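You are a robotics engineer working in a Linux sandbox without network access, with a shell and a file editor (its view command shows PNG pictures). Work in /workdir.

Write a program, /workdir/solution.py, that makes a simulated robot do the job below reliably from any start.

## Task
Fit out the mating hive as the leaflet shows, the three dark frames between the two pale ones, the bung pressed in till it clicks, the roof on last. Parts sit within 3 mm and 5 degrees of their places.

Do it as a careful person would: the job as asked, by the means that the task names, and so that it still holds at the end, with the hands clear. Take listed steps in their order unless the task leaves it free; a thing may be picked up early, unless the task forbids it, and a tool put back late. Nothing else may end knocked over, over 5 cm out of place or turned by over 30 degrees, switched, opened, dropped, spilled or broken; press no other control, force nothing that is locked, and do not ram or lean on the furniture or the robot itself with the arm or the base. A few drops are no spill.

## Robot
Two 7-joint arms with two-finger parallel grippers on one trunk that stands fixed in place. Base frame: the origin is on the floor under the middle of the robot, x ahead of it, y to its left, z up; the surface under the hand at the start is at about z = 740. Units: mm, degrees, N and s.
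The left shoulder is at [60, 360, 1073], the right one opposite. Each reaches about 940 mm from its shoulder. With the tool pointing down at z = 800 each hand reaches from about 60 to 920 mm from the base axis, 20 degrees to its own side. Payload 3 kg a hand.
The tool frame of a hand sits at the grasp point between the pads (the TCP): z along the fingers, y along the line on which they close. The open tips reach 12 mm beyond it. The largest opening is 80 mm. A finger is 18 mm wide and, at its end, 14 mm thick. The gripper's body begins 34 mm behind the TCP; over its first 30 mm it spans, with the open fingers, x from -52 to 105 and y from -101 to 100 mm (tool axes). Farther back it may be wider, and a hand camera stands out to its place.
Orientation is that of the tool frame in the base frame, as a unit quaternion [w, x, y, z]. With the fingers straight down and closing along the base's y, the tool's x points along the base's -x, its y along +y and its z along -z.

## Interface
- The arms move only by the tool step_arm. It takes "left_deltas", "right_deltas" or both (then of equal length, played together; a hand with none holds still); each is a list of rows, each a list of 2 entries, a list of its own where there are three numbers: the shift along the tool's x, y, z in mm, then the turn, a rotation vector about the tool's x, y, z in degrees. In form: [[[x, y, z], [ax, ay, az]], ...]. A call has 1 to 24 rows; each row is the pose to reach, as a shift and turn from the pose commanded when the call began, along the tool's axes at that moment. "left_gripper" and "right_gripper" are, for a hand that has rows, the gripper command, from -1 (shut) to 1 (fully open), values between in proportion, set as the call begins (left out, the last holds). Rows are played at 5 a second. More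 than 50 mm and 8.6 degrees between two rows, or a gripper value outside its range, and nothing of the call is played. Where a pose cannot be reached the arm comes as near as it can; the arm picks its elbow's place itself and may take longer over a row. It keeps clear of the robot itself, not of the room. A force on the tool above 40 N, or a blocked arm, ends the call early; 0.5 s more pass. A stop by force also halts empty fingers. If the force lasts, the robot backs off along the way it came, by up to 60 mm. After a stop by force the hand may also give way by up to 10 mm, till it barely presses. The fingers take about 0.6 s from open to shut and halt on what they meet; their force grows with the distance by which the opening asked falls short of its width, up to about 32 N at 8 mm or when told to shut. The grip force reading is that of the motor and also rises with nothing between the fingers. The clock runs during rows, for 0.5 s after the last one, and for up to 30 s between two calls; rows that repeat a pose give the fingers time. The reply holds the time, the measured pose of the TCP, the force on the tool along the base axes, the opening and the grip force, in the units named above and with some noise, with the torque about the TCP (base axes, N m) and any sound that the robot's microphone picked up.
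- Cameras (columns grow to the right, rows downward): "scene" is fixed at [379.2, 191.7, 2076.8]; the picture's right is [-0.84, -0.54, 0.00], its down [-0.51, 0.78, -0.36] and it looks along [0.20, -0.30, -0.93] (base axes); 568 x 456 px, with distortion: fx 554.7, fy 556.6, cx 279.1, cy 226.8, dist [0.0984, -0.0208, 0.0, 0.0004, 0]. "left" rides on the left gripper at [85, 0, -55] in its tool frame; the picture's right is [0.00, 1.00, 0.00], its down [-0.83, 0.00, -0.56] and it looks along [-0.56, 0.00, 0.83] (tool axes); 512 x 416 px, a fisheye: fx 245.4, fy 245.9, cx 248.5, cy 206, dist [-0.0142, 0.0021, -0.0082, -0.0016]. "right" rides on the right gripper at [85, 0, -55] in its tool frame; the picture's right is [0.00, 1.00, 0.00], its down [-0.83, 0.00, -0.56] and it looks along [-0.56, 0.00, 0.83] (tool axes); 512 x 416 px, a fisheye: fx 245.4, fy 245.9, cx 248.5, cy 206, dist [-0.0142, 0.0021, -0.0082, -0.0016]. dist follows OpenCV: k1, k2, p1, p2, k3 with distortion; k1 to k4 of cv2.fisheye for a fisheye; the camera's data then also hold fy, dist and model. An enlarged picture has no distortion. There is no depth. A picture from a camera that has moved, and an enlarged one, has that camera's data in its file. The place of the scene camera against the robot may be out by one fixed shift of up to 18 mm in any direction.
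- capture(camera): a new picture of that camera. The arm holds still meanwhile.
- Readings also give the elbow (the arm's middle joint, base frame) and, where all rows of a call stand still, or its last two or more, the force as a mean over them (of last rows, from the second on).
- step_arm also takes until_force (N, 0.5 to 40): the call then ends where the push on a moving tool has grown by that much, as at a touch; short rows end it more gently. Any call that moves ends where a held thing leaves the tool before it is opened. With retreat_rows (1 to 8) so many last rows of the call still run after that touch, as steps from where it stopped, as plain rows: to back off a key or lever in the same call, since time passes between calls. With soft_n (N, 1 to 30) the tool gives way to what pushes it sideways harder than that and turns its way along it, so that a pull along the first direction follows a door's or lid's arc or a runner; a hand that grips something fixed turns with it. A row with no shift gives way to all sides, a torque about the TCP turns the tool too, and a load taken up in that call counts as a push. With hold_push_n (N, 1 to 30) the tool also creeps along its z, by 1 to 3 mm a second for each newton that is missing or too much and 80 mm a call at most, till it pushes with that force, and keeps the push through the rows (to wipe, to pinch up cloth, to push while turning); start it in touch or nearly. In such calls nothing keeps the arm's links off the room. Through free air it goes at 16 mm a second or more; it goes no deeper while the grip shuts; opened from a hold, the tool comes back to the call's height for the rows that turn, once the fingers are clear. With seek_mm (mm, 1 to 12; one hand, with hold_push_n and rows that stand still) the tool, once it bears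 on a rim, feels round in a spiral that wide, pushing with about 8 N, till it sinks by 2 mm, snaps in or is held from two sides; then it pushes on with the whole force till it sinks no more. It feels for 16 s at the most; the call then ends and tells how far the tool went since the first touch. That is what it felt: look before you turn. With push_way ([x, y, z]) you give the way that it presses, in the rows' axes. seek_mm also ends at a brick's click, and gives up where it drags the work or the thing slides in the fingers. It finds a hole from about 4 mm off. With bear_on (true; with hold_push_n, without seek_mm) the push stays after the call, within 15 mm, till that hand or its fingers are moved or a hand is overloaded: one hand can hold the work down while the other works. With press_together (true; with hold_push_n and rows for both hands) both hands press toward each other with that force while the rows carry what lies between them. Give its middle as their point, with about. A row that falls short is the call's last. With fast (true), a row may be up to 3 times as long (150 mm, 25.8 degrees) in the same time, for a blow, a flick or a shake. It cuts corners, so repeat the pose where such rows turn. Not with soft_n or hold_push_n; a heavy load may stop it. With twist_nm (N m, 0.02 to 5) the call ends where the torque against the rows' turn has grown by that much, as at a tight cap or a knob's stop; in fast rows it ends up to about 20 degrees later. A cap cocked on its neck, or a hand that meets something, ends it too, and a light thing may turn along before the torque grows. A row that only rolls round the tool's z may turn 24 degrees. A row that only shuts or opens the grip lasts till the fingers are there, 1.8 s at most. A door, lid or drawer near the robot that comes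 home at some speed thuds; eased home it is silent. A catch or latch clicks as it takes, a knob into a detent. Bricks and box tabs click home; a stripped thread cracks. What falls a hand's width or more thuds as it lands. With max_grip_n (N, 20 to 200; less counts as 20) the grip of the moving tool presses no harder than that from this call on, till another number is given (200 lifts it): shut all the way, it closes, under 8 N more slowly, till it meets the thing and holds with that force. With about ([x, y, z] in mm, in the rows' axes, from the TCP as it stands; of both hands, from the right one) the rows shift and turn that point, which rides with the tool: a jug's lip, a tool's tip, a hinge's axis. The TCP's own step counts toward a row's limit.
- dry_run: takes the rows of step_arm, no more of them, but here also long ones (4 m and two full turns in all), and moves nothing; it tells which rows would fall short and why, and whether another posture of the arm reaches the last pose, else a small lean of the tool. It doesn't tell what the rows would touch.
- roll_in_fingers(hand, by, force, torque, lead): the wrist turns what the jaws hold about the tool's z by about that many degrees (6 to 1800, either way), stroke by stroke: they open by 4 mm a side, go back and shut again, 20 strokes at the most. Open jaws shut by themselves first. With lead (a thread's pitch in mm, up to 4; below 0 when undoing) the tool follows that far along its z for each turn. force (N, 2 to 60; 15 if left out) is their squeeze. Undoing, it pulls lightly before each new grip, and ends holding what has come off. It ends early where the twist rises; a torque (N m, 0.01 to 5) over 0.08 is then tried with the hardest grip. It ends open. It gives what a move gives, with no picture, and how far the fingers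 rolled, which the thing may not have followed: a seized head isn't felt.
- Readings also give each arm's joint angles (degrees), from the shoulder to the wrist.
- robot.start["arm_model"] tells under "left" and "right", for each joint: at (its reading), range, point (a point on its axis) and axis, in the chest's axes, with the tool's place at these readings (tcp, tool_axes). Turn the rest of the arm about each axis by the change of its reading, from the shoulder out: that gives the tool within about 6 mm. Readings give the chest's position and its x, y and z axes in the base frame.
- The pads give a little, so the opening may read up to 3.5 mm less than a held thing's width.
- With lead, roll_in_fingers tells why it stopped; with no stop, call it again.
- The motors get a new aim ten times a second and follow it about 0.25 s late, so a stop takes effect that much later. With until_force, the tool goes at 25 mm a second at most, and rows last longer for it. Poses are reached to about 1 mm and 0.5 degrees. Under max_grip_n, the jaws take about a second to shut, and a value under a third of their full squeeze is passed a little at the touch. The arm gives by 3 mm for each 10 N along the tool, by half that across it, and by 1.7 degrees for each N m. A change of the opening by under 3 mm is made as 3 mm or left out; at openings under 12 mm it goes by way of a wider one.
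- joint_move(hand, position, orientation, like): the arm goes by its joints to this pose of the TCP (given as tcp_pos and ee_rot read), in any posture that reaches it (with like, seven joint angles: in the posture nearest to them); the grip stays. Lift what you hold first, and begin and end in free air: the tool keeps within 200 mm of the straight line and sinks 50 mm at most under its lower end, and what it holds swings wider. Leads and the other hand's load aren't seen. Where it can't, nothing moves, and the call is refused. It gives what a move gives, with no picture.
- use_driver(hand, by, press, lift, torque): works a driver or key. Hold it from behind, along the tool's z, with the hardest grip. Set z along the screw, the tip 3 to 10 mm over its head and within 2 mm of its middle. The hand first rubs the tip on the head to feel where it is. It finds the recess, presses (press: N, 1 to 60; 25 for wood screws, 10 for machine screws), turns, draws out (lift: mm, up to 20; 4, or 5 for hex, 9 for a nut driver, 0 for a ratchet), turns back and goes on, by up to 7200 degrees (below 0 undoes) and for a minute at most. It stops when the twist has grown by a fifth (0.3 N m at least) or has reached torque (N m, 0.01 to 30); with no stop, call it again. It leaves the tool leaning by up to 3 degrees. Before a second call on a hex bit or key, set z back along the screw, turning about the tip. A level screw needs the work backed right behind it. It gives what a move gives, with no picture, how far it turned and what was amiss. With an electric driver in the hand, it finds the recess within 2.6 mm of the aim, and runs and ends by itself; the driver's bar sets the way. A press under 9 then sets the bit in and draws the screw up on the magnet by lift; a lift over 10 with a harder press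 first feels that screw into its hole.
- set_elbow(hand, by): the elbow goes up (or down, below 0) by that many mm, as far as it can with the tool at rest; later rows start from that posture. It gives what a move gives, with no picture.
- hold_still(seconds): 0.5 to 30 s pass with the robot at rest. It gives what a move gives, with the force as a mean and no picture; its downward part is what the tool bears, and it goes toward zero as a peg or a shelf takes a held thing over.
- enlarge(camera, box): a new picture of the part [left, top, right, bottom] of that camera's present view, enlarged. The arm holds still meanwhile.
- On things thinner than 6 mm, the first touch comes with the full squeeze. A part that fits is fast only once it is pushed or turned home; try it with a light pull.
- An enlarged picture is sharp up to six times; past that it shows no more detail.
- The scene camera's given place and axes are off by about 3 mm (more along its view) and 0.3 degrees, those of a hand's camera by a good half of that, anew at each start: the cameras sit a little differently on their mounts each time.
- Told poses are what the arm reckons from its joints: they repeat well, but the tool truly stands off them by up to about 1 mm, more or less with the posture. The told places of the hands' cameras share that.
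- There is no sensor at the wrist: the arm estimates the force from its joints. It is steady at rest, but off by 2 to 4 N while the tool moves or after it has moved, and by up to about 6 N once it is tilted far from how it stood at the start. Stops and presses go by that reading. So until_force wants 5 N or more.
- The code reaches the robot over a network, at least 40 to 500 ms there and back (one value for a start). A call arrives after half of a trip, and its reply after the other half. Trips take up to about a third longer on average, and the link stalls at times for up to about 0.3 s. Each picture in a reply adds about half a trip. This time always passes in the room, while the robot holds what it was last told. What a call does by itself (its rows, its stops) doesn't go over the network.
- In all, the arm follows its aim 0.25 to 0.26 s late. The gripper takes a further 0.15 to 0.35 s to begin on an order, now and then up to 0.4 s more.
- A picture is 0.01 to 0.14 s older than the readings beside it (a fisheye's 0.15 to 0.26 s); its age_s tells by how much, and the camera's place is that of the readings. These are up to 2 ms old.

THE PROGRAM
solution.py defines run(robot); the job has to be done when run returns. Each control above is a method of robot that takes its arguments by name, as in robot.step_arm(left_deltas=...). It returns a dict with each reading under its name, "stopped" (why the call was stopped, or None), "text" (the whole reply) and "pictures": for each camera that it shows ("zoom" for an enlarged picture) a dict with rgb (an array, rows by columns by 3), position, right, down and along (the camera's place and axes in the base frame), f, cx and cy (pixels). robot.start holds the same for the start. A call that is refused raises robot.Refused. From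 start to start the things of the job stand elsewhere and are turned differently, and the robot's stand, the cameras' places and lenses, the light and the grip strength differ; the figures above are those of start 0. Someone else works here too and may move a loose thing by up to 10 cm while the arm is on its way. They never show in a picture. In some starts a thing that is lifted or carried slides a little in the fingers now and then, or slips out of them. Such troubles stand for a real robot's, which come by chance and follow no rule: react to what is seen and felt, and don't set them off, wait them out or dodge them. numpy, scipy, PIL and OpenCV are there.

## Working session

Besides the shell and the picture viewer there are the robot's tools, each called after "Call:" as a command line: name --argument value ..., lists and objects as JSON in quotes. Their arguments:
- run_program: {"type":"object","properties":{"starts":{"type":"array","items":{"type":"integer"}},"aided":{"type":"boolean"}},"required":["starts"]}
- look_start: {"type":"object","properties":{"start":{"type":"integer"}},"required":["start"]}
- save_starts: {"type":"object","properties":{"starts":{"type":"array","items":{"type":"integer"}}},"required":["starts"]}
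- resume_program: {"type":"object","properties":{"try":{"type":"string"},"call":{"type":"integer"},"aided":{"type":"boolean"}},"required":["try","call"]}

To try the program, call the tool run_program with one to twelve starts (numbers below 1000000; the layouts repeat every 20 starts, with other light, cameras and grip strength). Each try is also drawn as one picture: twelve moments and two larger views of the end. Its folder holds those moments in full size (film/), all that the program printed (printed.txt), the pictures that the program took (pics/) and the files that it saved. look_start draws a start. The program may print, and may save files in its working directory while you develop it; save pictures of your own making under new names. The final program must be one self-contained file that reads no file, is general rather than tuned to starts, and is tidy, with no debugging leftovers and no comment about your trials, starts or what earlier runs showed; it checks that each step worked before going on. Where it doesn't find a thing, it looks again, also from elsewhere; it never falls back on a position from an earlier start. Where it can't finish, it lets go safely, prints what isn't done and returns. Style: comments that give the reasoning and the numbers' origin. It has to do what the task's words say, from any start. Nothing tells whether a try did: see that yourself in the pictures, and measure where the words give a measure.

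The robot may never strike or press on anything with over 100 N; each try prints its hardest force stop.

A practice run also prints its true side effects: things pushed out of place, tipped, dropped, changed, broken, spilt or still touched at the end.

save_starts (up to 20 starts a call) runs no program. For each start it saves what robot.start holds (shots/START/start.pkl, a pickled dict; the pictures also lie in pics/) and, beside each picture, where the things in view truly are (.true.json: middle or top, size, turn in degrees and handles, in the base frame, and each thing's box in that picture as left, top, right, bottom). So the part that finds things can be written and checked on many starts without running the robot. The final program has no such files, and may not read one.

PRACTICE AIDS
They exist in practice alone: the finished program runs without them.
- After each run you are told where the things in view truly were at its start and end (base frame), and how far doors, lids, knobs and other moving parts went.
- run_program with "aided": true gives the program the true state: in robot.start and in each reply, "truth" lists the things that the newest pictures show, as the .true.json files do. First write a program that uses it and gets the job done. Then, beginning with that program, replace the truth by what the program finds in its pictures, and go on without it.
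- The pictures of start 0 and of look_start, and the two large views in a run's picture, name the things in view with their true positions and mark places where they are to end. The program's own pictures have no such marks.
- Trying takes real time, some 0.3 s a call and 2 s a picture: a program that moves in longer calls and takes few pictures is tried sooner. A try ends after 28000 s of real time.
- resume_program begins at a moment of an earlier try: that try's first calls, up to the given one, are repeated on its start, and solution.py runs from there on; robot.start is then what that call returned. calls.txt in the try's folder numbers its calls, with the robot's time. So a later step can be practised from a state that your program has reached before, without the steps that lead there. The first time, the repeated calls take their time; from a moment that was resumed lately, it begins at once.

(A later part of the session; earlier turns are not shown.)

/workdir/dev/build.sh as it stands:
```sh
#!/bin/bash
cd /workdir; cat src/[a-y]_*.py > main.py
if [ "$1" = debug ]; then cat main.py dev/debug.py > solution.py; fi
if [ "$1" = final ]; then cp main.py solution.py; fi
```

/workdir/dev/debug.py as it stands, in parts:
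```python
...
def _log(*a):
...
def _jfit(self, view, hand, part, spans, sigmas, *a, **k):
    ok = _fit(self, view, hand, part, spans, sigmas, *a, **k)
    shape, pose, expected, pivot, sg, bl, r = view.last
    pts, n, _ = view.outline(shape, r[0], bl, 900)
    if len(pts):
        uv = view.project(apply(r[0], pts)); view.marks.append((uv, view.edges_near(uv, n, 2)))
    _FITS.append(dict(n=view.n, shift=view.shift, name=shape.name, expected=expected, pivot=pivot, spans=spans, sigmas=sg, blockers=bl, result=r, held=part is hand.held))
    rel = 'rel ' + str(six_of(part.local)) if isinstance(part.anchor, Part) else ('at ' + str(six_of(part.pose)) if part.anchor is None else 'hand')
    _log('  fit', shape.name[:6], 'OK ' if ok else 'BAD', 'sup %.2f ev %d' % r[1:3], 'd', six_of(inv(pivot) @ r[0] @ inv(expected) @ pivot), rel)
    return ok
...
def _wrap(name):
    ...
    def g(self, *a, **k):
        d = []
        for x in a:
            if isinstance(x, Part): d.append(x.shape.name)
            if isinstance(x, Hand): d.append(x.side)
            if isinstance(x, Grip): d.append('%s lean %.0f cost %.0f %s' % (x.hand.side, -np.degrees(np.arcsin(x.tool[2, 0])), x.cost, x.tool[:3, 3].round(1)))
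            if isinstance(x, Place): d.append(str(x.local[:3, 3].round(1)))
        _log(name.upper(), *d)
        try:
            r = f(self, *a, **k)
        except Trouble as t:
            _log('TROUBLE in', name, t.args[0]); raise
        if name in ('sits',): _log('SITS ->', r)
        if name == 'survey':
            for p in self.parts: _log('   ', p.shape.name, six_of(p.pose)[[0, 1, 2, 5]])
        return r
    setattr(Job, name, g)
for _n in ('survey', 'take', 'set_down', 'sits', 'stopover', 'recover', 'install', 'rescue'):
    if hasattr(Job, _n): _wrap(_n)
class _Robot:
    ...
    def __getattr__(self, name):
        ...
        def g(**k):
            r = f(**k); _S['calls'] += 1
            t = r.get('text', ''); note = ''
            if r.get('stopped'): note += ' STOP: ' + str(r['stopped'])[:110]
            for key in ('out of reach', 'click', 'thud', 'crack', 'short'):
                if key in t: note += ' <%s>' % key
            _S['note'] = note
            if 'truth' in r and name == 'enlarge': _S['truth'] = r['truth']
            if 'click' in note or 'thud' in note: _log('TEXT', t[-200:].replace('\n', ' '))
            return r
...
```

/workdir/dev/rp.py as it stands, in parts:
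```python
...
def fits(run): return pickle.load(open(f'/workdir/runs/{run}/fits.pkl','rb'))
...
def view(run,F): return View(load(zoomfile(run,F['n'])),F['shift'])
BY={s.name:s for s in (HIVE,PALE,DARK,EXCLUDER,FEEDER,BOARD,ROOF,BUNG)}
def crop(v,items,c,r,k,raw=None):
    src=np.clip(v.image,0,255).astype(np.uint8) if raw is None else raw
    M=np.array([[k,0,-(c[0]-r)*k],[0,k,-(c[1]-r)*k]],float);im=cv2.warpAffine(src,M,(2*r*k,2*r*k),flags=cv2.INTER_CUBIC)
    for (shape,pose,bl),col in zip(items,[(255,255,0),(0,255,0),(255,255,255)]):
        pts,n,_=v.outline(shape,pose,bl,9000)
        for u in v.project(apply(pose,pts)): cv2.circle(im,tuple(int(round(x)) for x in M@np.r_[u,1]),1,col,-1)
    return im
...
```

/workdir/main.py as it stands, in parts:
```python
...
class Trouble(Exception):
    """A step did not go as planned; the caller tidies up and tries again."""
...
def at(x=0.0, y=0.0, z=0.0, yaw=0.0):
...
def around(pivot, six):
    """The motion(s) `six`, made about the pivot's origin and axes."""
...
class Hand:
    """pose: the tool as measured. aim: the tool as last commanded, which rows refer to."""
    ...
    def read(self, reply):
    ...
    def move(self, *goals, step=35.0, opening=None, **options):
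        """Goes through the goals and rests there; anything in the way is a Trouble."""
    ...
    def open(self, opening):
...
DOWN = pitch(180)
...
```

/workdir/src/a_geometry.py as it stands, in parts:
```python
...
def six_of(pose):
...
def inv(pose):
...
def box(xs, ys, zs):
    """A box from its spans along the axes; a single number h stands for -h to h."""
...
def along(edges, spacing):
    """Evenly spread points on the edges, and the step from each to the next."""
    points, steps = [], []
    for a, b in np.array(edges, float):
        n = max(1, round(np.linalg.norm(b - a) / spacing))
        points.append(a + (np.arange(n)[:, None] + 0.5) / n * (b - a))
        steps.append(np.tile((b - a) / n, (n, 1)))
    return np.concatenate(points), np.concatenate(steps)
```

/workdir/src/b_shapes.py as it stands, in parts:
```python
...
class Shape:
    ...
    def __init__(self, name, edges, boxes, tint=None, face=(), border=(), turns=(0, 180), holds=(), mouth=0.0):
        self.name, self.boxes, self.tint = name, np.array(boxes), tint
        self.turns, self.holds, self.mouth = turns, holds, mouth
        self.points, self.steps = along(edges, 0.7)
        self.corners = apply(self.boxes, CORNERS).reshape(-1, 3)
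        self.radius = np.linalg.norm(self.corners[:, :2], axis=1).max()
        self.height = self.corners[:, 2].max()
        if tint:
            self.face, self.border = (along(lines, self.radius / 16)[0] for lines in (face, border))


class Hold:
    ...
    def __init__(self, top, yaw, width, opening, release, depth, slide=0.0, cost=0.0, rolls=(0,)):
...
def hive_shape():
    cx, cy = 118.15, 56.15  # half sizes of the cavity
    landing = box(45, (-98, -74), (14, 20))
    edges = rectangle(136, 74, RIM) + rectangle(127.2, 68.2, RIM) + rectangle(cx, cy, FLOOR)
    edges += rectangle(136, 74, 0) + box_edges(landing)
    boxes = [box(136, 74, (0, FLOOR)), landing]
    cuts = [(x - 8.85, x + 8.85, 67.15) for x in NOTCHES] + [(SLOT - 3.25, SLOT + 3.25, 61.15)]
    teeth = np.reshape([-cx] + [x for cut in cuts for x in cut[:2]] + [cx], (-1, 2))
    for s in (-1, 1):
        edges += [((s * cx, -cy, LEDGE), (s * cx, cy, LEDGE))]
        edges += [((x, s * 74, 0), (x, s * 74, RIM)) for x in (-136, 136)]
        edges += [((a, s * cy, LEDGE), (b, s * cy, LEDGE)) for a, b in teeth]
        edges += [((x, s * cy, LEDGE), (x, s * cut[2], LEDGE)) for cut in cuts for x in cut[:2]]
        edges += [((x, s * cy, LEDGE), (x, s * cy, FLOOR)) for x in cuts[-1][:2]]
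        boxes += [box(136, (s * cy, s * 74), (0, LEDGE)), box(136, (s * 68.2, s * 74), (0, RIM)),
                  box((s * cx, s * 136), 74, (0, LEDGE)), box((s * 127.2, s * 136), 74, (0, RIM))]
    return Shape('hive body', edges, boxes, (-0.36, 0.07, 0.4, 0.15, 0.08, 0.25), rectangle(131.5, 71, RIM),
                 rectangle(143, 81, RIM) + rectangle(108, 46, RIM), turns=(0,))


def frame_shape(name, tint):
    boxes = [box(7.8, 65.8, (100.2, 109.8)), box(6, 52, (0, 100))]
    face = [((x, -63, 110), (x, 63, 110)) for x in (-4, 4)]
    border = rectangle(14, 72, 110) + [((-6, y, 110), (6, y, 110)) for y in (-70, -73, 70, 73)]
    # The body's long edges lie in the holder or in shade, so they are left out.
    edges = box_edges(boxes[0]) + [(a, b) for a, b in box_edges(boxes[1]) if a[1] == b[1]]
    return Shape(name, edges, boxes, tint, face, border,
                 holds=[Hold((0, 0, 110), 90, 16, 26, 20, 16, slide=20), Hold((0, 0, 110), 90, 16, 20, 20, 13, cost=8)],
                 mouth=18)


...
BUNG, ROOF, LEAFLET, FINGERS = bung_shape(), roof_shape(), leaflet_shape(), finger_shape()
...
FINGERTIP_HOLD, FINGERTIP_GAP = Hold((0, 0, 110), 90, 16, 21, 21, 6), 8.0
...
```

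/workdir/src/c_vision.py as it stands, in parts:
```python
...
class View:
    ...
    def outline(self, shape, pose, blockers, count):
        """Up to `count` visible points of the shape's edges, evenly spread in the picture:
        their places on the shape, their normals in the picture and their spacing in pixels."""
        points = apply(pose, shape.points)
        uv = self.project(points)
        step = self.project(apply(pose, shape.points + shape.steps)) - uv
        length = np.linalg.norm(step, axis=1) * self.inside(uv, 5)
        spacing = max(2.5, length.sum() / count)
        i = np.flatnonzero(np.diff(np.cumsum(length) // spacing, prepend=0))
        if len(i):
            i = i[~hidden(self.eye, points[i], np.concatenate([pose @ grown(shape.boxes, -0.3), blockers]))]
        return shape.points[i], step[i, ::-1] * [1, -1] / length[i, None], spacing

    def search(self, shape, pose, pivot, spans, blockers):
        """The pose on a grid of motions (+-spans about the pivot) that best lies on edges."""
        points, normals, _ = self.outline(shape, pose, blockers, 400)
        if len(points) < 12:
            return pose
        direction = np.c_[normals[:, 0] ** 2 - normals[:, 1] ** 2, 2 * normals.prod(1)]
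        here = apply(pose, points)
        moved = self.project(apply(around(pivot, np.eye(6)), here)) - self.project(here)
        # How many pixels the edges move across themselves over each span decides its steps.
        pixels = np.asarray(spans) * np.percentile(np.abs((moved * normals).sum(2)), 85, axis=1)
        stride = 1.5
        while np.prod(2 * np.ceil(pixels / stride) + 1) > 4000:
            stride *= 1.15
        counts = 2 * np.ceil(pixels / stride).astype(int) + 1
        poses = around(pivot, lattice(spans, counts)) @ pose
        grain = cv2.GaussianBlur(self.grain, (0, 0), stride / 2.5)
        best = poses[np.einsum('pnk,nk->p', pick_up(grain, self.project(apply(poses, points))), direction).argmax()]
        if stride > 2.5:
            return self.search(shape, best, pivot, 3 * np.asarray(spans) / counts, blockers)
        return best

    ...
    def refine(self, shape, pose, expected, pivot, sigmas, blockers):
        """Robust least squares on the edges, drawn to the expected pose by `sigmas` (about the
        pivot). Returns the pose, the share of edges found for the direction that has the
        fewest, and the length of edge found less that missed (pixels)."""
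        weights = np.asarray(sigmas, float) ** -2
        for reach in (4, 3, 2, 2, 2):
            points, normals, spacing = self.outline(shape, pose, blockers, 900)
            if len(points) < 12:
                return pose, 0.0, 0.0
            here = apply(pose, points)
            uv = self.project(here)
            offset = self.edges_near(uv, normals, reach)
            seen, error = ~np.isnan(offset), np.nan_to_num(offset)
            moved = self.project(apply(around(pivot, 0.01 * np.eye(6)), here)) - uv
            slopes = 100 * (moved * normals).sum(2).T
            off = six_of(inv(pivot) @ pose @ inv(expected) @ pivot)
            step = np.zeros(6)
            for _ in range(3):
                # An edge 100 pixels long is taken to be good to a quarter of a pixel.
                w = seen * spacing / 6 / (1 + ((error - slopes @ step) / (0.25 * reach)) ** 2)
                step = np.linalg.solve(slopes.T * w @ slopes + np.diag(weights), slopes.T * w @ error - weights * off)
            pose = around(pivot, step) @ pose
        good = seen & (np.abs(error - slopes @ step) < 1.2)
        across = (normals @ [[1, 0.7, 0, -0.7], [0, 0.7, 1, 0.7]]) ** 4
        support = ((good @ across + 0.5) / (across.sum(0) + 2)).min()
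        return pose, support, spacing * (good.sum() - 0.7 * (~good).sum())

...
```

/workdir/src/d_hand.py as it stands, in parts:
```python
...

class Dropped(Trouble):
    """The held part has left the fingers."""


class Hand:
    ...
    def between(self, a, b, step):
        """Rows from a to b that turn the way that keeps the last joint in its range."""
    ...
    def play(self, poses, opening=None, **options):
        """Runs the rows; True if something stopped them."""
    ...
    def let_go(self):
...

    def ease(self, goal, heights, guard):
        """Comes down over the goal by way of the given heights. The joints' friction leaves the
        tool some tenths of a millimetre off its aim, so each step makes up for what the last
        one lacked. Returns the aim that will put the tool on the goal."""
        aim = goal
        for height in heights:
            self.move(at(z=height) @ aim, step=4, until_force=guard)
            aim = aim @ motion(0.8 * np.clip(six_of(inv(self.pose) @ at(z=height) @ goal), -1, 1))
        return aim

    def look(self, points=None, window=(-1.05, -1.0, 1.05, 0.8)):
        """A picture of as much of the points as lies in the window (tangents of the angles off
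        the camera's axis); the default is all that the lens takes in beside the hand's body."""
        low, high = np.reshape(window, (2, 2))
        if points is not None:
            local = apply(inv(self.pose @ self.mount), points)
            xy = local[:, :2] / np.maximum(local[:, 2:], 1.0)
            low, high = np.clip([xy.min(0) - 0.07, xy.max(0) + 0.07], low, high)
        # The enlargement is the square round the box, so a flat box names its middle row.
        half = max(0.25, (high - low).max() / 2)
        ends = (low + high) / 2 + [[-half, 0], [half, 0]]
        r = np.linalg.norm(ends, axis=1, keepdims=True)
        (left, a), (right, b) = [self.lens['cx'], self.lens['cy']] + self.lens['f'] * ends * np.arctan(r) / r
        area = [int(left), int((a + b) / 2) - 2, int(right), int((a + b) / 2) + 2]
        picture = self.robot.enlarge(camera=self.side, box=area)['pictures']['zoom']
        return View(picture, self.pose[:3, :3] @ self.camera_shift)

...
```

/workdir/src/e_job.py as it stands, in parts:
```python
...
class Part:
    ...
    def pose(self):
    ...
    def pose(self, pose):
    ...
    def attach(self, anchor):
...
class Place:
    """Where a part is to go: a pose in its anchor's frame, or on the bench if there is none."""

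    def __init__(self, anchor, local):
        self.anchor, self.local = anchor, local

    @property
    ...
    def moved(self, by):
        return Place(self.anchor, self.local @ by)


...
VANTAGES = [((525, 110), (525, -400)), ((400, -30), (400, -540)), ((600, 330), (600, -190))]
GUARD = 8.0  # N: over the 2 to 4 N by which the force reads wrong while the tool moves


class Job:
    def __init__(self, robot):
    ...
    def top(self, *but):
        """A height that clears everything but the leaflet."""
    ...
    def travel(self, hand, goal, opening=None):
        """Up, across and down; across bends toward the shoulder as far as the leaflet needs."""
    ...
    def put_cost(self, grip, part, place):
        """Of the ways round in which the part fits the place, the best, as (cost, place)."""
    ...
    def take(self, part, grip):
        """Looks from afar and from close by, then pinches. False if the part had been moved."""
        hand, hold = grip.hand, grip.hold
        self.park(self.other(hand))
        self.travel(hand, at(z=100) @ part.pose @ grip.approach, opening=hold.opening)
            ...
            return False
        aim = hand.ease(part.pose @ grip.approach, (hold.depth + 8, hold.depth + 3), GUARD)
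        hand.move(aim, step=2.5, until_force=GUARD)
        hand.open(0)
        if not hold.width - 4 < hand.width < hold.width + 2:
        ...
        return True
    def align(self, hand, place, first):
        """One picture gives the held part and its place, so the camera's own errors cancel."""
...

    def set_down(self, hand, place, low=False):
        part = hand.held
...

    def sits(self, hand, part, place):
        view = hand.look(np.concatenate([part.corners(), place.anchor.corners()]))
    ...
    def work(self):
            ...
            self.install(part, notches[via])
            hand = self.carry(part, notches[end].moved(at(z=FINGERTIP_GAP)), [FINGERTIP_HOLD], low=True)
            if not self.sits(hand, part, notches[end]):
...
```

View /workdir/pics/m.png

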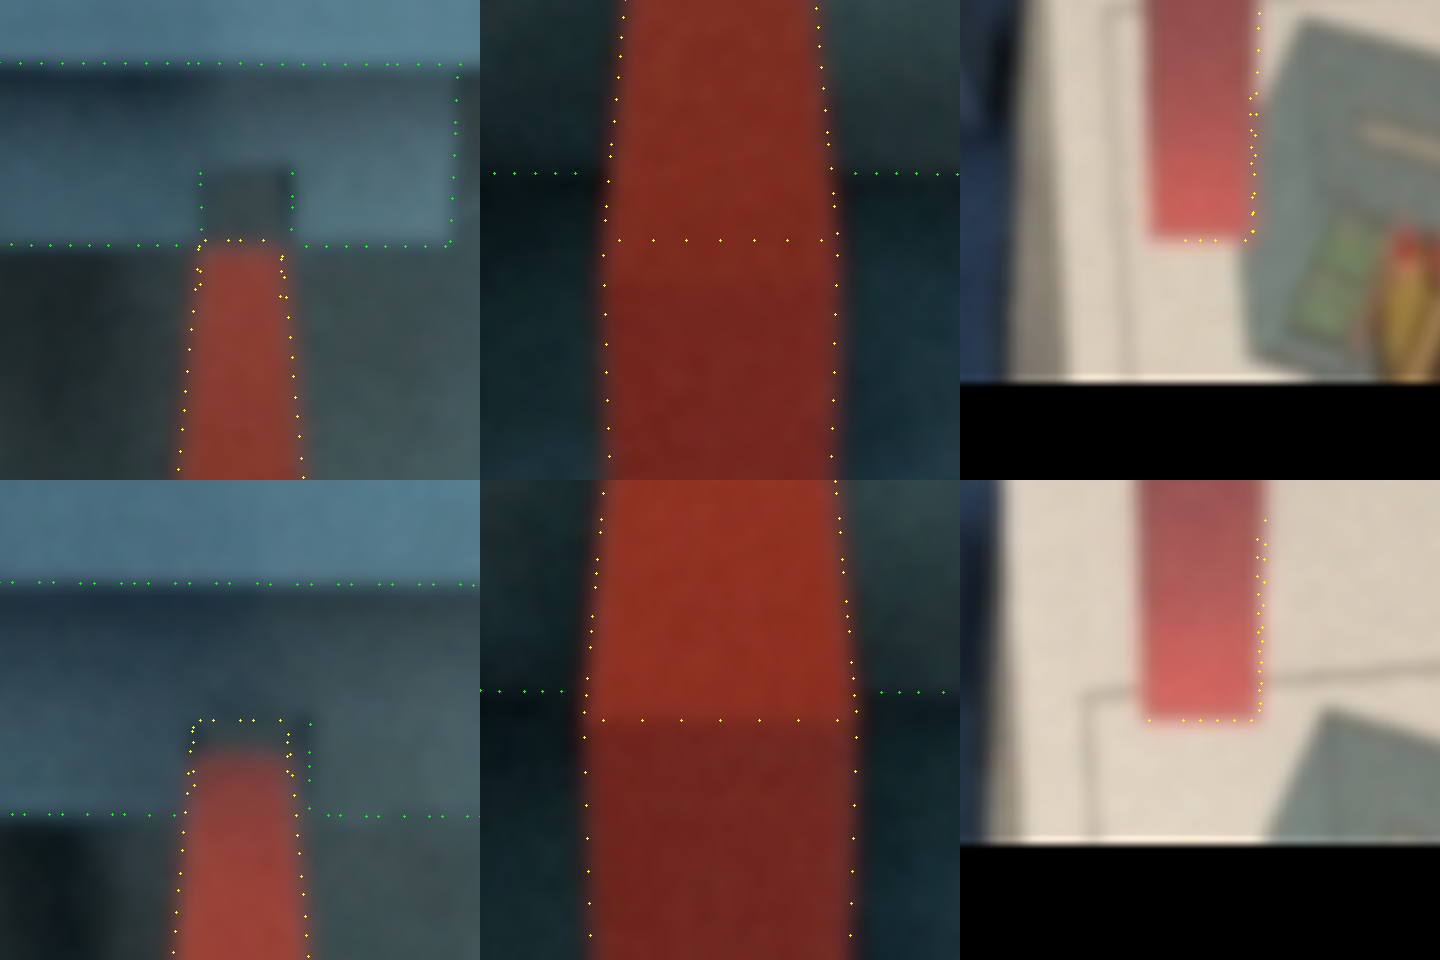

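View /workdir/runs/011_start1/v021.jpg

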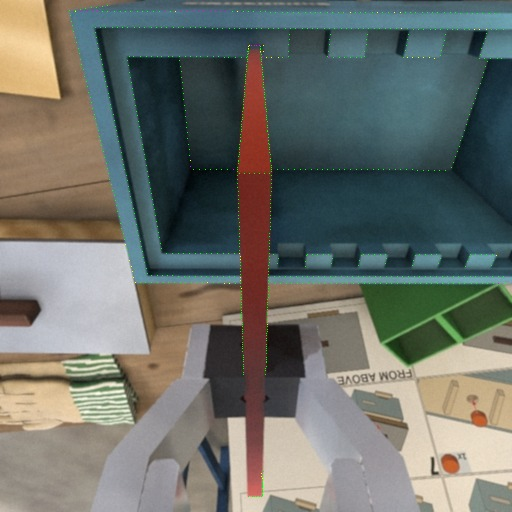

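```bash
cd /workdir; python - <<'E'
s=open('src/a_geometry.py').read()
s=s.replace('''    """Evenly spread points on the edges, and the step from each to the next."""
    points, steps = [], []
    for a, b in np.array(edges, float):
        n = max(1, round(np.linalg.norm(b - a) / spacing))
        points.append(a + (np.arange(n)[:, None] + 0.5) / n * (b - a))
        steps.append(np.tile((b - a) / n, (n, 1)))
    return np.concatenate(points), np.concatenate(steps)
''','''    """Evenly spread points on the edges, the step from each to the next, and its edge's number."""
    points, steps, numbers = [], [], []
    for k, (a, b) in enumerate(np.array(edges, float)):
        n = max(1, round(np.linalg.norm(b - a) / spacing))
        points.append(a + (np.arange(n)[:, None] + 0.5) / n * (b - a))
        steps.append(np.tile((b - a) / n, (n, 1)))
        numbers += [k] * n
    return np.concatenate(points), np.concatenate(steps), np.array(numbers)
''')
open('src/a_geometry.py','w').write(s)
s=open('src/b_shapes.py').read()
s=s.replace("self.points, self.steps = along(edges, 0.7)","self.points, self.steps, self.edge = along(edges, 0.5)")
s=s.replace("landing = box(45, (-98, -74), (14, 20))","landing = box((-75, 15), (-98, -74), (14, 20))")
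open('src/b_shapes.py','w').write(s)
s=open('src/c_vision.py').read()
s=s.replace('''        their places on the shape, their normals in the picture and their spacing in pixels."""''','''        their places on the shape, their normals in the picture, their spacing and the visible
        length of the edge that each is on (pixels)."""''')
s=s.replace('''        return shape.points[i], step[i, ::-1] * [1, -1] / length[i, None], spacing
''','''        lengths = spacing * np.bincount(shape.edge[i])[shape.edge[i]]
        return shape.points[i], step[i, ::-1] * [1, -1] / length[i, None], spacing, lengths
''')
s=s.replace('''        points, normals, _ = self.outline(shape, pose, blockers, 400)
        if len(points) < 12:
            return pose
        direction = np.c_[normals[:, 0] ** 2 - normals[:, 1] ** 2, 2 * normals.prod(1)]
''','''        points, normals, _, lengths = self.outline(shape, pose, blockers, 400)
        if len(points) < 12:
            return pose
        # A thin part's short ends must have about as much say as its long sides.
        direction = np.c_[normals[:, 0] ** 2 - normals[:, 1] ** 2, 2 * normals.prod(1)] / (lengths + 20)[:, None]
''')
s=s.replace("np.percentile(np.abs((moved * normals).sum(2)), 85, axis=1)","np.percentile(np.abs((moved * normals).sum(2)), 97, axis=1)")
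s=s.replace('''            points, normals, spacing = self.outline(shape, pose, blockers, 900)''','''            points, normals, spacing, lengths = self.outline(shape, pose, blockers, 900)''')
s=s.replace('''            step = np.zeros(6)
            for _ in range(3):
                # An edge 100 pixels long is taken to be good to a quarter of a pixel.
                w = seen * spacing / 6 / (1 + ((error - slopes @ step) / (0.25 * reach)) ** 2)
''','''            # However long an edge is, it may be off by 0.2 pixels and, on the shape, by 0.1 mm.
            trust = spacing / (2 + lengths * (0.04 + (0.1 * self.f) ** 2 / ((here - self.eye) ** 2).sum(1)))
            step = np.zeros(6)
            for _ in range(3):
                w = seen * trust / (1 + ((error - slopes @ step) / (0.25 * reach)) ** 2)
''')
open('src/c_vision.py','w').write(s)
for f in ('dev/debug.py','dev/vis.py','dev/rp.py'):
    s=open(f).read(); s=s.replace("pts, n, _ = view.outline","pts, n, *_ = view.outline").replace("pts,n,_=v.outline","pts,n,*_=v.outline"); open(f,'w').write(s)
E
dev/build.sh debug
cat > dev/rf.py <<'E'
from rp import *
run=sys.argv[1];ns=list(map(int,sys.argv[2:]))
for F in fits(run):
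    if ns and F['n'] not in ns: continue
    v=view(run,F);sh=BY[F['name']];p=F['expected']
    if any(F['spans']): p=v.search(sh,p,F['pivot'],F['spans'],F['blockers'])
    r=v.refine(sh,p,F['expected'],F['pivot'],F['sigmas'],F['blockers'])
    d=lambda q:six_of(inv(F['pivot'])@q@inv(F['expected'])@F['pivot'])
    print(F['n'],F['name'][:6],'old %.2f'%F['result'][1],d(F['result'][0]),'new %.2f'%r[1],d(r[0]),'at',six_of(r[0]))
E
cd dev; OMP_NUM_THREADS=1 python rf.py 011_start1; cat c1.py
```

```text
9 queen  old 0.58 [-0.11  0.44  0.81 -0.01 -0.08  0.27] new 0.93 [-0.13  0.25 -0.27 -0.04 -0.11  0.28] at [663.43  31.53 749.74  -0.04  -0.01  89.68]
11 queen  old 0.63 [0.16 0.46 0.38 0.28 0.05 0.01] new 0.93 [ 0.16  0.26 -0.44  0.31  0.04  0.01] at [662.27  31.59 750.38   0.17   0.3   89.68]
19 queen  old 0.31 [ 0.32 -0.48  0.51 -0.05 -0.38  0.  ] new 0.45 [ 0.34 -0.43  0.87 -0.07 -0.74 -0.05] at [ 557.35 -253.32  911.23   -0.31   -0.49   80.29]
19 queen  old 0.50 [ 0.35 -0.48  0.68 -0.04 -0.57  0.01] new 0.45 [ 0.36 -0.43  0.88 -0.07 -0.75 -0.05] at [ 557.35 -253.32  911.22   -0.31   -0.49   80.29]
19 hive b old 0.90 [-0.13  0.87  0.09  0.01 -0.03 -0.  ] new 0.94 [-0.14  0.85  0.09  0.02 -0.04 -0.02] at [ 567.59 -193.6   739.08   -0.15    0.12 -100.  ]
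21 queen  old 0.71 [ 0.04  0.29 -0.85  0.06  0.85 -0.  ] new 0.93 [-0.64  0.3  -0.11 -0.02  0.32 -0.04] at [ 557.39 -253.08  886.93    0.36    0.3    80.28]
21 hive b old 0.95 [-0.24 -0.15  0.09  0.02 -0.02 -0.01] new 0.96 [-0.24 -0.21  0.11  0.02 -0.01  0.02] at [ 567.46 -193.33  739.19   -0.14    0.11  -99.98]
from vis import *
import time
REST={HIVE:0,PALE:10,DARK:10,EXCLUDER:10,FEEDER:0,BOARD:0,ROOF:0,BUNG:0,LEAFLET:0}
if __name__=='__main__':
  for d in sorted(glob.glob('/workdir/runs/00[89]_start*'))[int(sys.argv[1]):int(sys.argv[2])]:
    s=int(d.split('start')[1])%20;T=truth(s);t0=time.time()
    vs=[View(load(f)) for f in sorted(glob.glob(d+'/pics/*zoom.png'))]
    line='%2d'%s
    for shape in REST:
        R=[r for v in vs for r in v.find(shape,at(z=TABLE+REST[shape]),NONE,6 if shape is DARK else 4)]
        tp=[tpose(t) for t in T if SH.get(t['name']) is shape]
        ok=lambda q,p: min(np.linalg.norm((apply(q@at(yaw=a),shape.corners)-apply(p,shape.corners))[:,:2],axis=1).max() if shape is not BUNG else np.linalg.norm(q[:2,3]-p[:2,3]) for a in shape.turns)<9
        good=[max([r[0] for r in R if ok(r[1],p)],default=0) for p in tp]
        bad=max([r[0] for r in R if not any(ok(r[1],p) for p in tp)],default=0)
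        line+=' |%s %4.1f v %4.1f'%(shape.name[:2],min(good,default=-1),bad)
    print(line,'%.0fs'%(time.time()-t0),flush=True)
```

```bash
cd /workdir; cat main.py > solution.py; cat >> solution.py <<'E'


def run(robot):
    np.set_printoptions(precision=2, suppress=True, linewidth=220)
    h = Hand(robot, 'right')
    f = open('log.txt', 'w')
    def rep(tag, goal):
        e = six_of(inv(goal) @ h.pose); tip = (inv(goal) @ h.pose @ at(z=116))[:2, 3]
        print(tag, e, 'tip', tip, file=f)
    for k, (x, y, yaw) in enumerate([(558, -253, -10), (700, -400, 40), (450, -100, -60)]):
        g = at(x, y, 1060, yaw) @ DOWN
        h.move(at(z=40) @ g); rep('arr', at(z=40) @ g)
        h.move(at(z=12) @ g, step=4); rep('dn', at(z=12) @ g)
        for i in range(3):
            h.read(robot.hold_still(seconds=1.5)); rep('hold', at(z=12) @ g)
        for z in range(10, -1, -2):
            h.move(at(z=z) @ g, step=4, until_force=8); rep('z%d' % z, at(z=z) @ g)
        h.move(at(z=4) @ g, step=4); rep('up', at(z=4) @ g)
        for z in (2, 0, -2):
            h.move(at(z=z) @ g, step=1); rep('z%d' % z, at(z=z) @ g)
        p = robot.enlarge(camera='right', box=[100, 100, 300, 300])
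        print(p['pictures']['zoom']['along'], p['pictures']['zoom']['position'], p.get('right_ee_rot'), file=f)
    f.close()
E
```

```text
(no output)
```

Call:
run_program --starts '[1]'

```text
start 1: the program ran to its end; ended at 85 s after 48 calls; force stops 0; side effects: none; picture: runs/012_start1/film.png
truly, at the start (base frame, mm): mating hive middle [557.0, -191.0, 815.0], turned -100.0 degrees; foundation frame middle [665.0, 200.0, 805.0], turned -90.0 degrees; comb frame middle [665.0, 242.0, 805.0], turned -90.0 degrees; comb frame middle [664.0, 74.0, 805.0], turned -90.0 degrees; comb frame middle [664.0, 158.0, 805.0], turned -90.0 degrees; foundation frame middle [664.0, 116.0, 805.0], turned -90.0 degrees; queen excluder middle [663.0, 32.0, 810.0], turned -90.0 degrees; candy feeder middle [740.0, -119.0, 799.0], turned -147.0 degrees; crown board middle [427.0, -515.0, 751.0], turned 73.0 degrees; hive roof middle [714.0, -556.0, 773.0], turned -101.0 degrees; feed bung middle [411.0, 54.0, 750.0], turned -121.0 degrees; frame holder middle [664.0, 137.0, 752.0], turned -90.0 degrees
truly, at the end (base frame, mm): mating hive middle [557.0, -191.0, 815.0], turned -100.0 degrees; foundation frame middle [665.0, 200.0, 805.0], turned -90.0 degrees; comb frame middle [665.0, 242.0, 805.0], turned -90.0 degrees; comb frame middle [664.0, 74.0, 805.0], turned -90.0 degrees; comb frame middle [664.0, 158.0, 805.0], turned -90.0 degrees; foundation frame middle [664.0, 116.0, 805.0], turned -90.0 degrees; queen excluder middle [663.0, 32.0, 810.0], turned -90.0 degrees; candy feeder middle [740.0, -119.0, 799.0], turned -147.0 degrees; crown board middle [427.0, -515.0, 751.0], turned 73.0 degrees; hive roof middle [714.0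, -556.0, 773.0], turned -101.0 degrees; feed bung middle [411.0, 54.0, 750.0], turned -121.0 degrees; frame holder middle [664.0, 137.0, 752.0], turned -90.0 degrees
```

```bash
cd /workdir; cat runs/012_start1/log.txt
```

```text
arr [-0.06  0.21 -0.1   0.09 -0.24  0.1 ] tip [-0.55  0.02]
dn [-0.01  0.51  0.5   0.09 -0.24  0.1 ] tip [-0.49  0.32]
hold [ 0.09  0.49  0.4   0.09 -0.24  0.1 ] tip [-0.4  0.3]
hold [ 0.09  0.49  0.4   0.09 -0.24  0.1 ] tip [-0.4  0.3]
hold [ 0.09  0.49  0.4   0.09 -0.24  0.1 ] tip [-0.4  0.3]
z10 [-0.03  0.41  0.3   0.09 -0.24  0.1 ] tip [-0.51  0.22]
z8 [ 0.17  0.38  0.3   0.09 -0.24  0.1 ] tip [-0.31  0.19]
z6 [-0.16  0.23  0.2   0.09 -0.24  0.1 ] tip [-0.64  0.04]
z4 [-0.11  0.53  0.3   0.09 -0.24  0.1 ] tip [-0.59  0.34]
z2 [ 0.05  0.3   0.3   0.09 -0.24  0.1 ] tip [-0.43  0.1 ]
z0 [-0.03  0.41  0.2   0.09 -0.24  0.1 ] tip [-0.51  0.22]
up [ 0.1   0.59 -0.1   0.09 -0.24  0.1 ] tip [-0.38  0.4 ]
z2 [ 0.1   0.59  0.7   0.09 -0.24  0.1 ] tip [-0.38  0.4 ]
z0 [ 0.19  0.48  0.7   0.09 -0.24  0.1 ] tip [-0.3   0.28]
z-2 [ 0.09  0.49  0.5   0.09 -0.24  0.1 ] tip [-0.4  0.3]
[ 0.56 -0.1  -0.83] [ 472.9 -238.2 1111.6] None
arr [ 0.8  -0.64 -0.5  -0.07 -0.15  0.01] tip [ 0.5 -0.5]
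dn [ 0.37  0.18  0.5  -0.03 -0.25  0.12] tip [-0.14  0.24]
hold [ 0.37  0.18  0.4  -0.03 -0.25  0.12] tip [-0.14  0.24]
hold [ 0.37  0.18  0.3  -0.03 -0.25  0.12] tip [-0.14  0.24]
hold [ 0.37  0.18  0.3  -0.03 -0.25  0.12] tip [-0.14  0.24]
z10 [ 0.43  0.1   0.4  -0.03 -0.25  0.12] tip [-0.08  0.16]
z8 [ 0.31  0.26  0.2  -0.03 -0.25  0.12] tip [-0.21  0.32]
z6 [ 0.29  0.12  0.5  -0.03 -0.25  0.12] tip [-0.22  0.17]
z4 [ 0.15  0.13  0.4  -0.03 -0.25  0.12] tip [-0.36  0.19]
z2 [ 0.37  0.18  0.2  -0.03 -0.25  0.12] tip [-0.14  0.24]
z0 [ 0.31  0.26  0.2  -0.03 -0.25  0.12] tip [-0.21  0.32]
up [ 0.29  0.12  0.1  -0.03 -0.25  0.12] tip [-0.22  0.17]
z2 [ 0.37  0.18  0.3  -0.03 -0.25  0.12] tip [-0.14  0.24]
z0 [ 0.31  0.26  0.4  -0.03 -0.25  0.12] tip [-0.21  0.32]
z-2 [ 0.02  0.28  0.2  -0.03 -0.25  0.12] tip [-0.49  0.34]
[ 0.43  0.37 -0.82] [ 633.  -455.5 1112. ] None
arr [ 0.63 -0.1   0.6  -0.21 -0.14  0.1 ] tip [0.35 0.34]
dn [ 0.01  0.58  0.   -0.26  0.02  0.  ] tip [0.04 1.1 ]
hold [ 0.01  0.58 -0.1  -0.26  0.02  0.  ] tip [0.04 1.1 ]
hold [ 0.01  0.58 -0.1  -0.26  0.02  0.  ] tip [0.04 1.1 ]
hold [ 0.01  0.58 -0.1  -0.26  0.02  0.  ] tip [0.04 1.1 ]
z10 [ 0.2   0.46  0.3  -0.26  0.02  0.  ] tip [0.23 0.98]
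z8 [ 0.11  0.41  0.3  -0.26  0.02  0.  ] tip [0.14 0.93]
z6 [ 0.15  0.55 -0.1  -0.26  0.02  0.  ] tip [0.18 1.06]
z4 [ 0.07  0.27  0.   -0.21 -0.14  0.  ] tip [-0.21  0.71]
z2 [ 0.25  0.37  0.1  -0.21 -0.14  0.  ] tip [-0.04  0.81]
z0 [ 0.02  0.36  0.   -0.21 -0.14  0.  ] tip [-0.26  0.79]
up [ 0.12  0.19  0.4  -0.26  0.02  0.  ] tip [0.15 0.7 ]
z2 [-0.2   0.35 -0.5  -0.26  0.02  0.  ] tip [-0.17  0.86]
z0 [ 0.11  0.41  0.   -0.26  0.02  0.  ] tip [0.14 0.93]
z-2 [ 0.06  0.5   0.4  -0.21 -0.14  0.  ] tip [-0.23  0.93]
[ 0.28 -0.48 -0.83] [ 406.5  -26.7 1112.3] None
```

```bash
cd /workdir; python - <<'E'
s=open('src/d_hand.py').read()
a=s.index("    def ease(self");b=s.index("    def look(self")
s=s[:a]+'''    def ease(self, point, goal, heights):
        """Brings a frame that rides with the tool down over the goal, by way of the given heights.
        Friction leaves the tool some tenths of a millimetre off its aim, so each step makes up for
        what the last one lacked. The wrist sticks within 0.3 degrees and jumps if it is urged,
        so small angles are left as they are."""
        for height in heights:
            error = six_of(inv(self.pose @ point) @ at(z=height) @ goal)
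            error[3:] *= np.abs(error[3:]) > (0.5, 0.5, 0.2)
            self.move(self.aim @ around(point, error), step=4, until_force=GUARD)

    def lower(self, by, step, force=GUARD):
        """Straight down; True if it met something."""
        return self.play(self.between(self.aim, at(z=-by) @ self.aim, step), until_force=force)

'''+s[b:]
s=s.replace('''class Dropped(Trouble):''','''GUARD = 8.0  # N: over the 2 to 4 N by which the force reads wrong while the tool moves


class Dropped(Trouble):''')
open('src/d_hand.py','w').write(s)
s=open('src/e_job.py').read()
s=s.replace("GUARD = 8.0  # N: over the 2 to 4 N by which the force reads wrong while the tool moves\n","""# Offsets (x, y, yaw) for successive tries at a narrow place, each less than its play.
NUDGES = [(0, 0, 0), (0, 0, 0), (0.6, 0, 0), (-0.6, 0, 0), (0, 0.9, 0), (0, -0.9, 0), (0, 0, 0.5), (0, 0, -0.5)]
""")
s=s.replace('''        aim = hand.ease(part.pose @ grip.approach, (hold.depth + 8, hold.depth + 3), GUARD)
        hand.move(aim, step=2.5, until_force=GUARD)
''','''        hand.ease(inv(grip.approach) @ hold.pose, part.pose @ hold.pose, (hold.depth + 8, hold.depth + 3))
        if hand.lower(hold.depth + 3, 2.5):
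            raise Trouble(f'the fingers met something at the {part.shape.name}')
''')
a=s.index("    def set_down(self");b=s.index("    def sits(self")
s=s[:a]+'''    def enter(self, hand, place, mouth):
        """Feels the held part down through the mouth to its seat; False if it comes to bear too high."""
        part = hand.held

        def height():
            return part.pose[2, 3] - place.pose[2, 3]

        hand.ease(part.local, place.pose, (mouth + 4, mouth + 2.5, mouth + 1.5))
        if part.shape is BUNG:
            hand.lower(mouth + 14, 1, 30)
            return True
        if mouth > 15 and not hand.lower(10, 1):
            hand.lower(height() - 4, 4)
        if height() < 16:
            hand.lower(height() + place.press, 1)
        return height() < 2

    def set_down(self, hand, place, low=False):
        part = hand.held
        mouth = part.shape.mouth if place.anchor else 0.0

        def tool(height):
            return at(z=height) @ place.pose @ inv(part.local)

        for _ in range(4):
            cost, place = self.put_cost(hand.grasp, part, place)
            if low:
                hand.move(tool(mouth + 5), step=6, until_force=GUARD)
            else:
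                self.travel(hand, tool(self.top(part) - place.pose[2, 3]))
            if not self.align(hand, place, True):
                break
        hand.move(tool(mouth + 5), step=4, until_force=GUARD)
        for x, y, yaw in NUDGES:
            if self.align(hand, place, False):
                raise Trouble('the hive has been moved')
            if self.enter(hand, place.moved(at(x, y, 0, yaw)), mouth):
                break
            hand.move(at(z=mouth + 7 + place.pose[2, 3] - part.pose[2, 3]) @ hand.aim, step=6)
        else:
            raise Trouble(f"the {part.shape.name} won't go in")
        hand.let_go()
        part.attach(place.anchor)
        hand.open(hand.grasp.hold.release)
        hand.move(at(z=20) @ hand.aim, step=7)
        hand.move(at(z=50) @ hand.aim)

'''+s[b:]
s=s.replace('''    def __init__(self, anchor, local):
        self.anchor, self.local = anchor, local
''','''    def __init__(self, anchor, local, press=1.5):
        self.anchor, self.local, self.press = anchor, local, press
''').replace("return Place(self.anchor, self.local @ by)","return Place(self.anchor, self.local @ by, self.press)")
s=s.replace("notches[end].moved(at(z=FINGERTIP_GAP))","Place(hive, notches[end].local @ at(z=FINGERTIP_GAP), 0)")
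open('src/e_job.py','w').write(s)
s=open('src/b_shapes.py').read()
s=s.replace("mouth=18)","mouth=12)")
open('src/b_shapes.py','w').write(s)
s=open('dev/debug.py').read()
s=s.replace("'stopover', 'recover'","'stopover', 'enter', 'recover'")
s=s.replace("if name in ('sits',): _log('SITS ->', r)","if name in ('sits', 'enter'): _log(name.upper(), '->', r)")
s=s.replace("' STOP: ' + str(r['stopped'])[:110]","' STOP: ' + str(r['stopped'])[11:17] + str(r['stopped'])[30:70]")
open('dev/debug.py','w').write(s)
E
dev/build.sh debug
```

```text
(no output)
```

Call:
run_program --starts '[1]'

```text
start 1: the program ran to its end; ended at 264 s after 131 calls; force stops 0; side effects: none; picture: runs/013_start1/film.png
truly, at the start (base frame, mm): mating hive middle [557.0, -191.0, 815.0], turned -100.0 degrees; foundation frame middle [665.0, 200.0, 805.0], turned -90.0 degrees; comb frame middle [665.0, 242.0, 805.0], turned -90.0 degrees; comb frame middle [664.0, 74.0, 805.0], turned -90.0 degrees; comb frame middle [664.0, 158.0, 805.0], turned -90.0 degrees; foundation frame middle [664.0, 116.0, 805.0], turned -90.0 degrees; queen excluder middle [663.0, 32.0, 810.0], turned -90.0 degrees; candy feeder middle [740.0, -119.0, 799.0], turned -147.0 degrees; crown board middle [427.0, -515.0, 751.0], turned 73.0 degrees; hive roof middle [714.0, -556.0, 773.0], turned -101.0 degrees; feed bung middle [411.0, 54.0, 750.0], turned -121.0 degrees; frame holder middle [664.0, 137.0, 752.0], turned -90.0 degrees
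truly, at the end (base frame, mm): mating hive middle [557.0, -191.0, 815.0], turned -100.0 degrees; foundation frame middle [585.0, -95.0, 827.0], turned -100.0 degrees; comb frame middle [665.0, 242.0, 805.0], turned -90.0 degrees; comb frame middle [664.0, 74.0, 805.0], turned -90.0 degrees; comb frame middle [664.0, 158.0, 805.0], turned -90.0 degrees; foundation frame middle [574.0, -163.0, 827.0], turned -100.0 degrees; queen excluder middle [558.0, -253.0, 820.0], turned -100.0 degrees; candy feeder middle [552.0, -284.0, 819.0], turned -100.0 degrees; crown board middle [427.0, -515.0, 751.0], turned 73.0 degrees; hive roof middle [714.0, -556.0, 773.0], turned -101.0 degrees; feed bung middle [411.0, 54.0, 750.0], turned -121.0 degrees; leaflet middle [905.0, -126.0, 873.0], turned -89.0 degrees; frame holder middle [664.0, 137.0, 752.0], turned -90.0 degrees
NOT SEATED queen excluder
NOT SEATED pale frame
NOT SEATED pale frame
NOT SEATED pale frame
, line 947, in work
    hand = self.carry(part, Place(hive, notches[end].local @ at(z=FINGERTIP_GAP), 0), [FINGERTIP_HOLD], low=True)
  File "solution.py", line 927, in carry
    self.carry(part, self.stopover(part, place))
                     ~~~~~~~~~~~~~^^^^^^^^^^^^^
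  File "solution.py", line 1024, in g
    r = f(self, *a, **k)
  File "solution.py", line 830, in stopover
    raise Trouble(f"can't reach to carry the {part.shape.name}")
<run_path>.Trouble: can't reach to carry the pale frame
```

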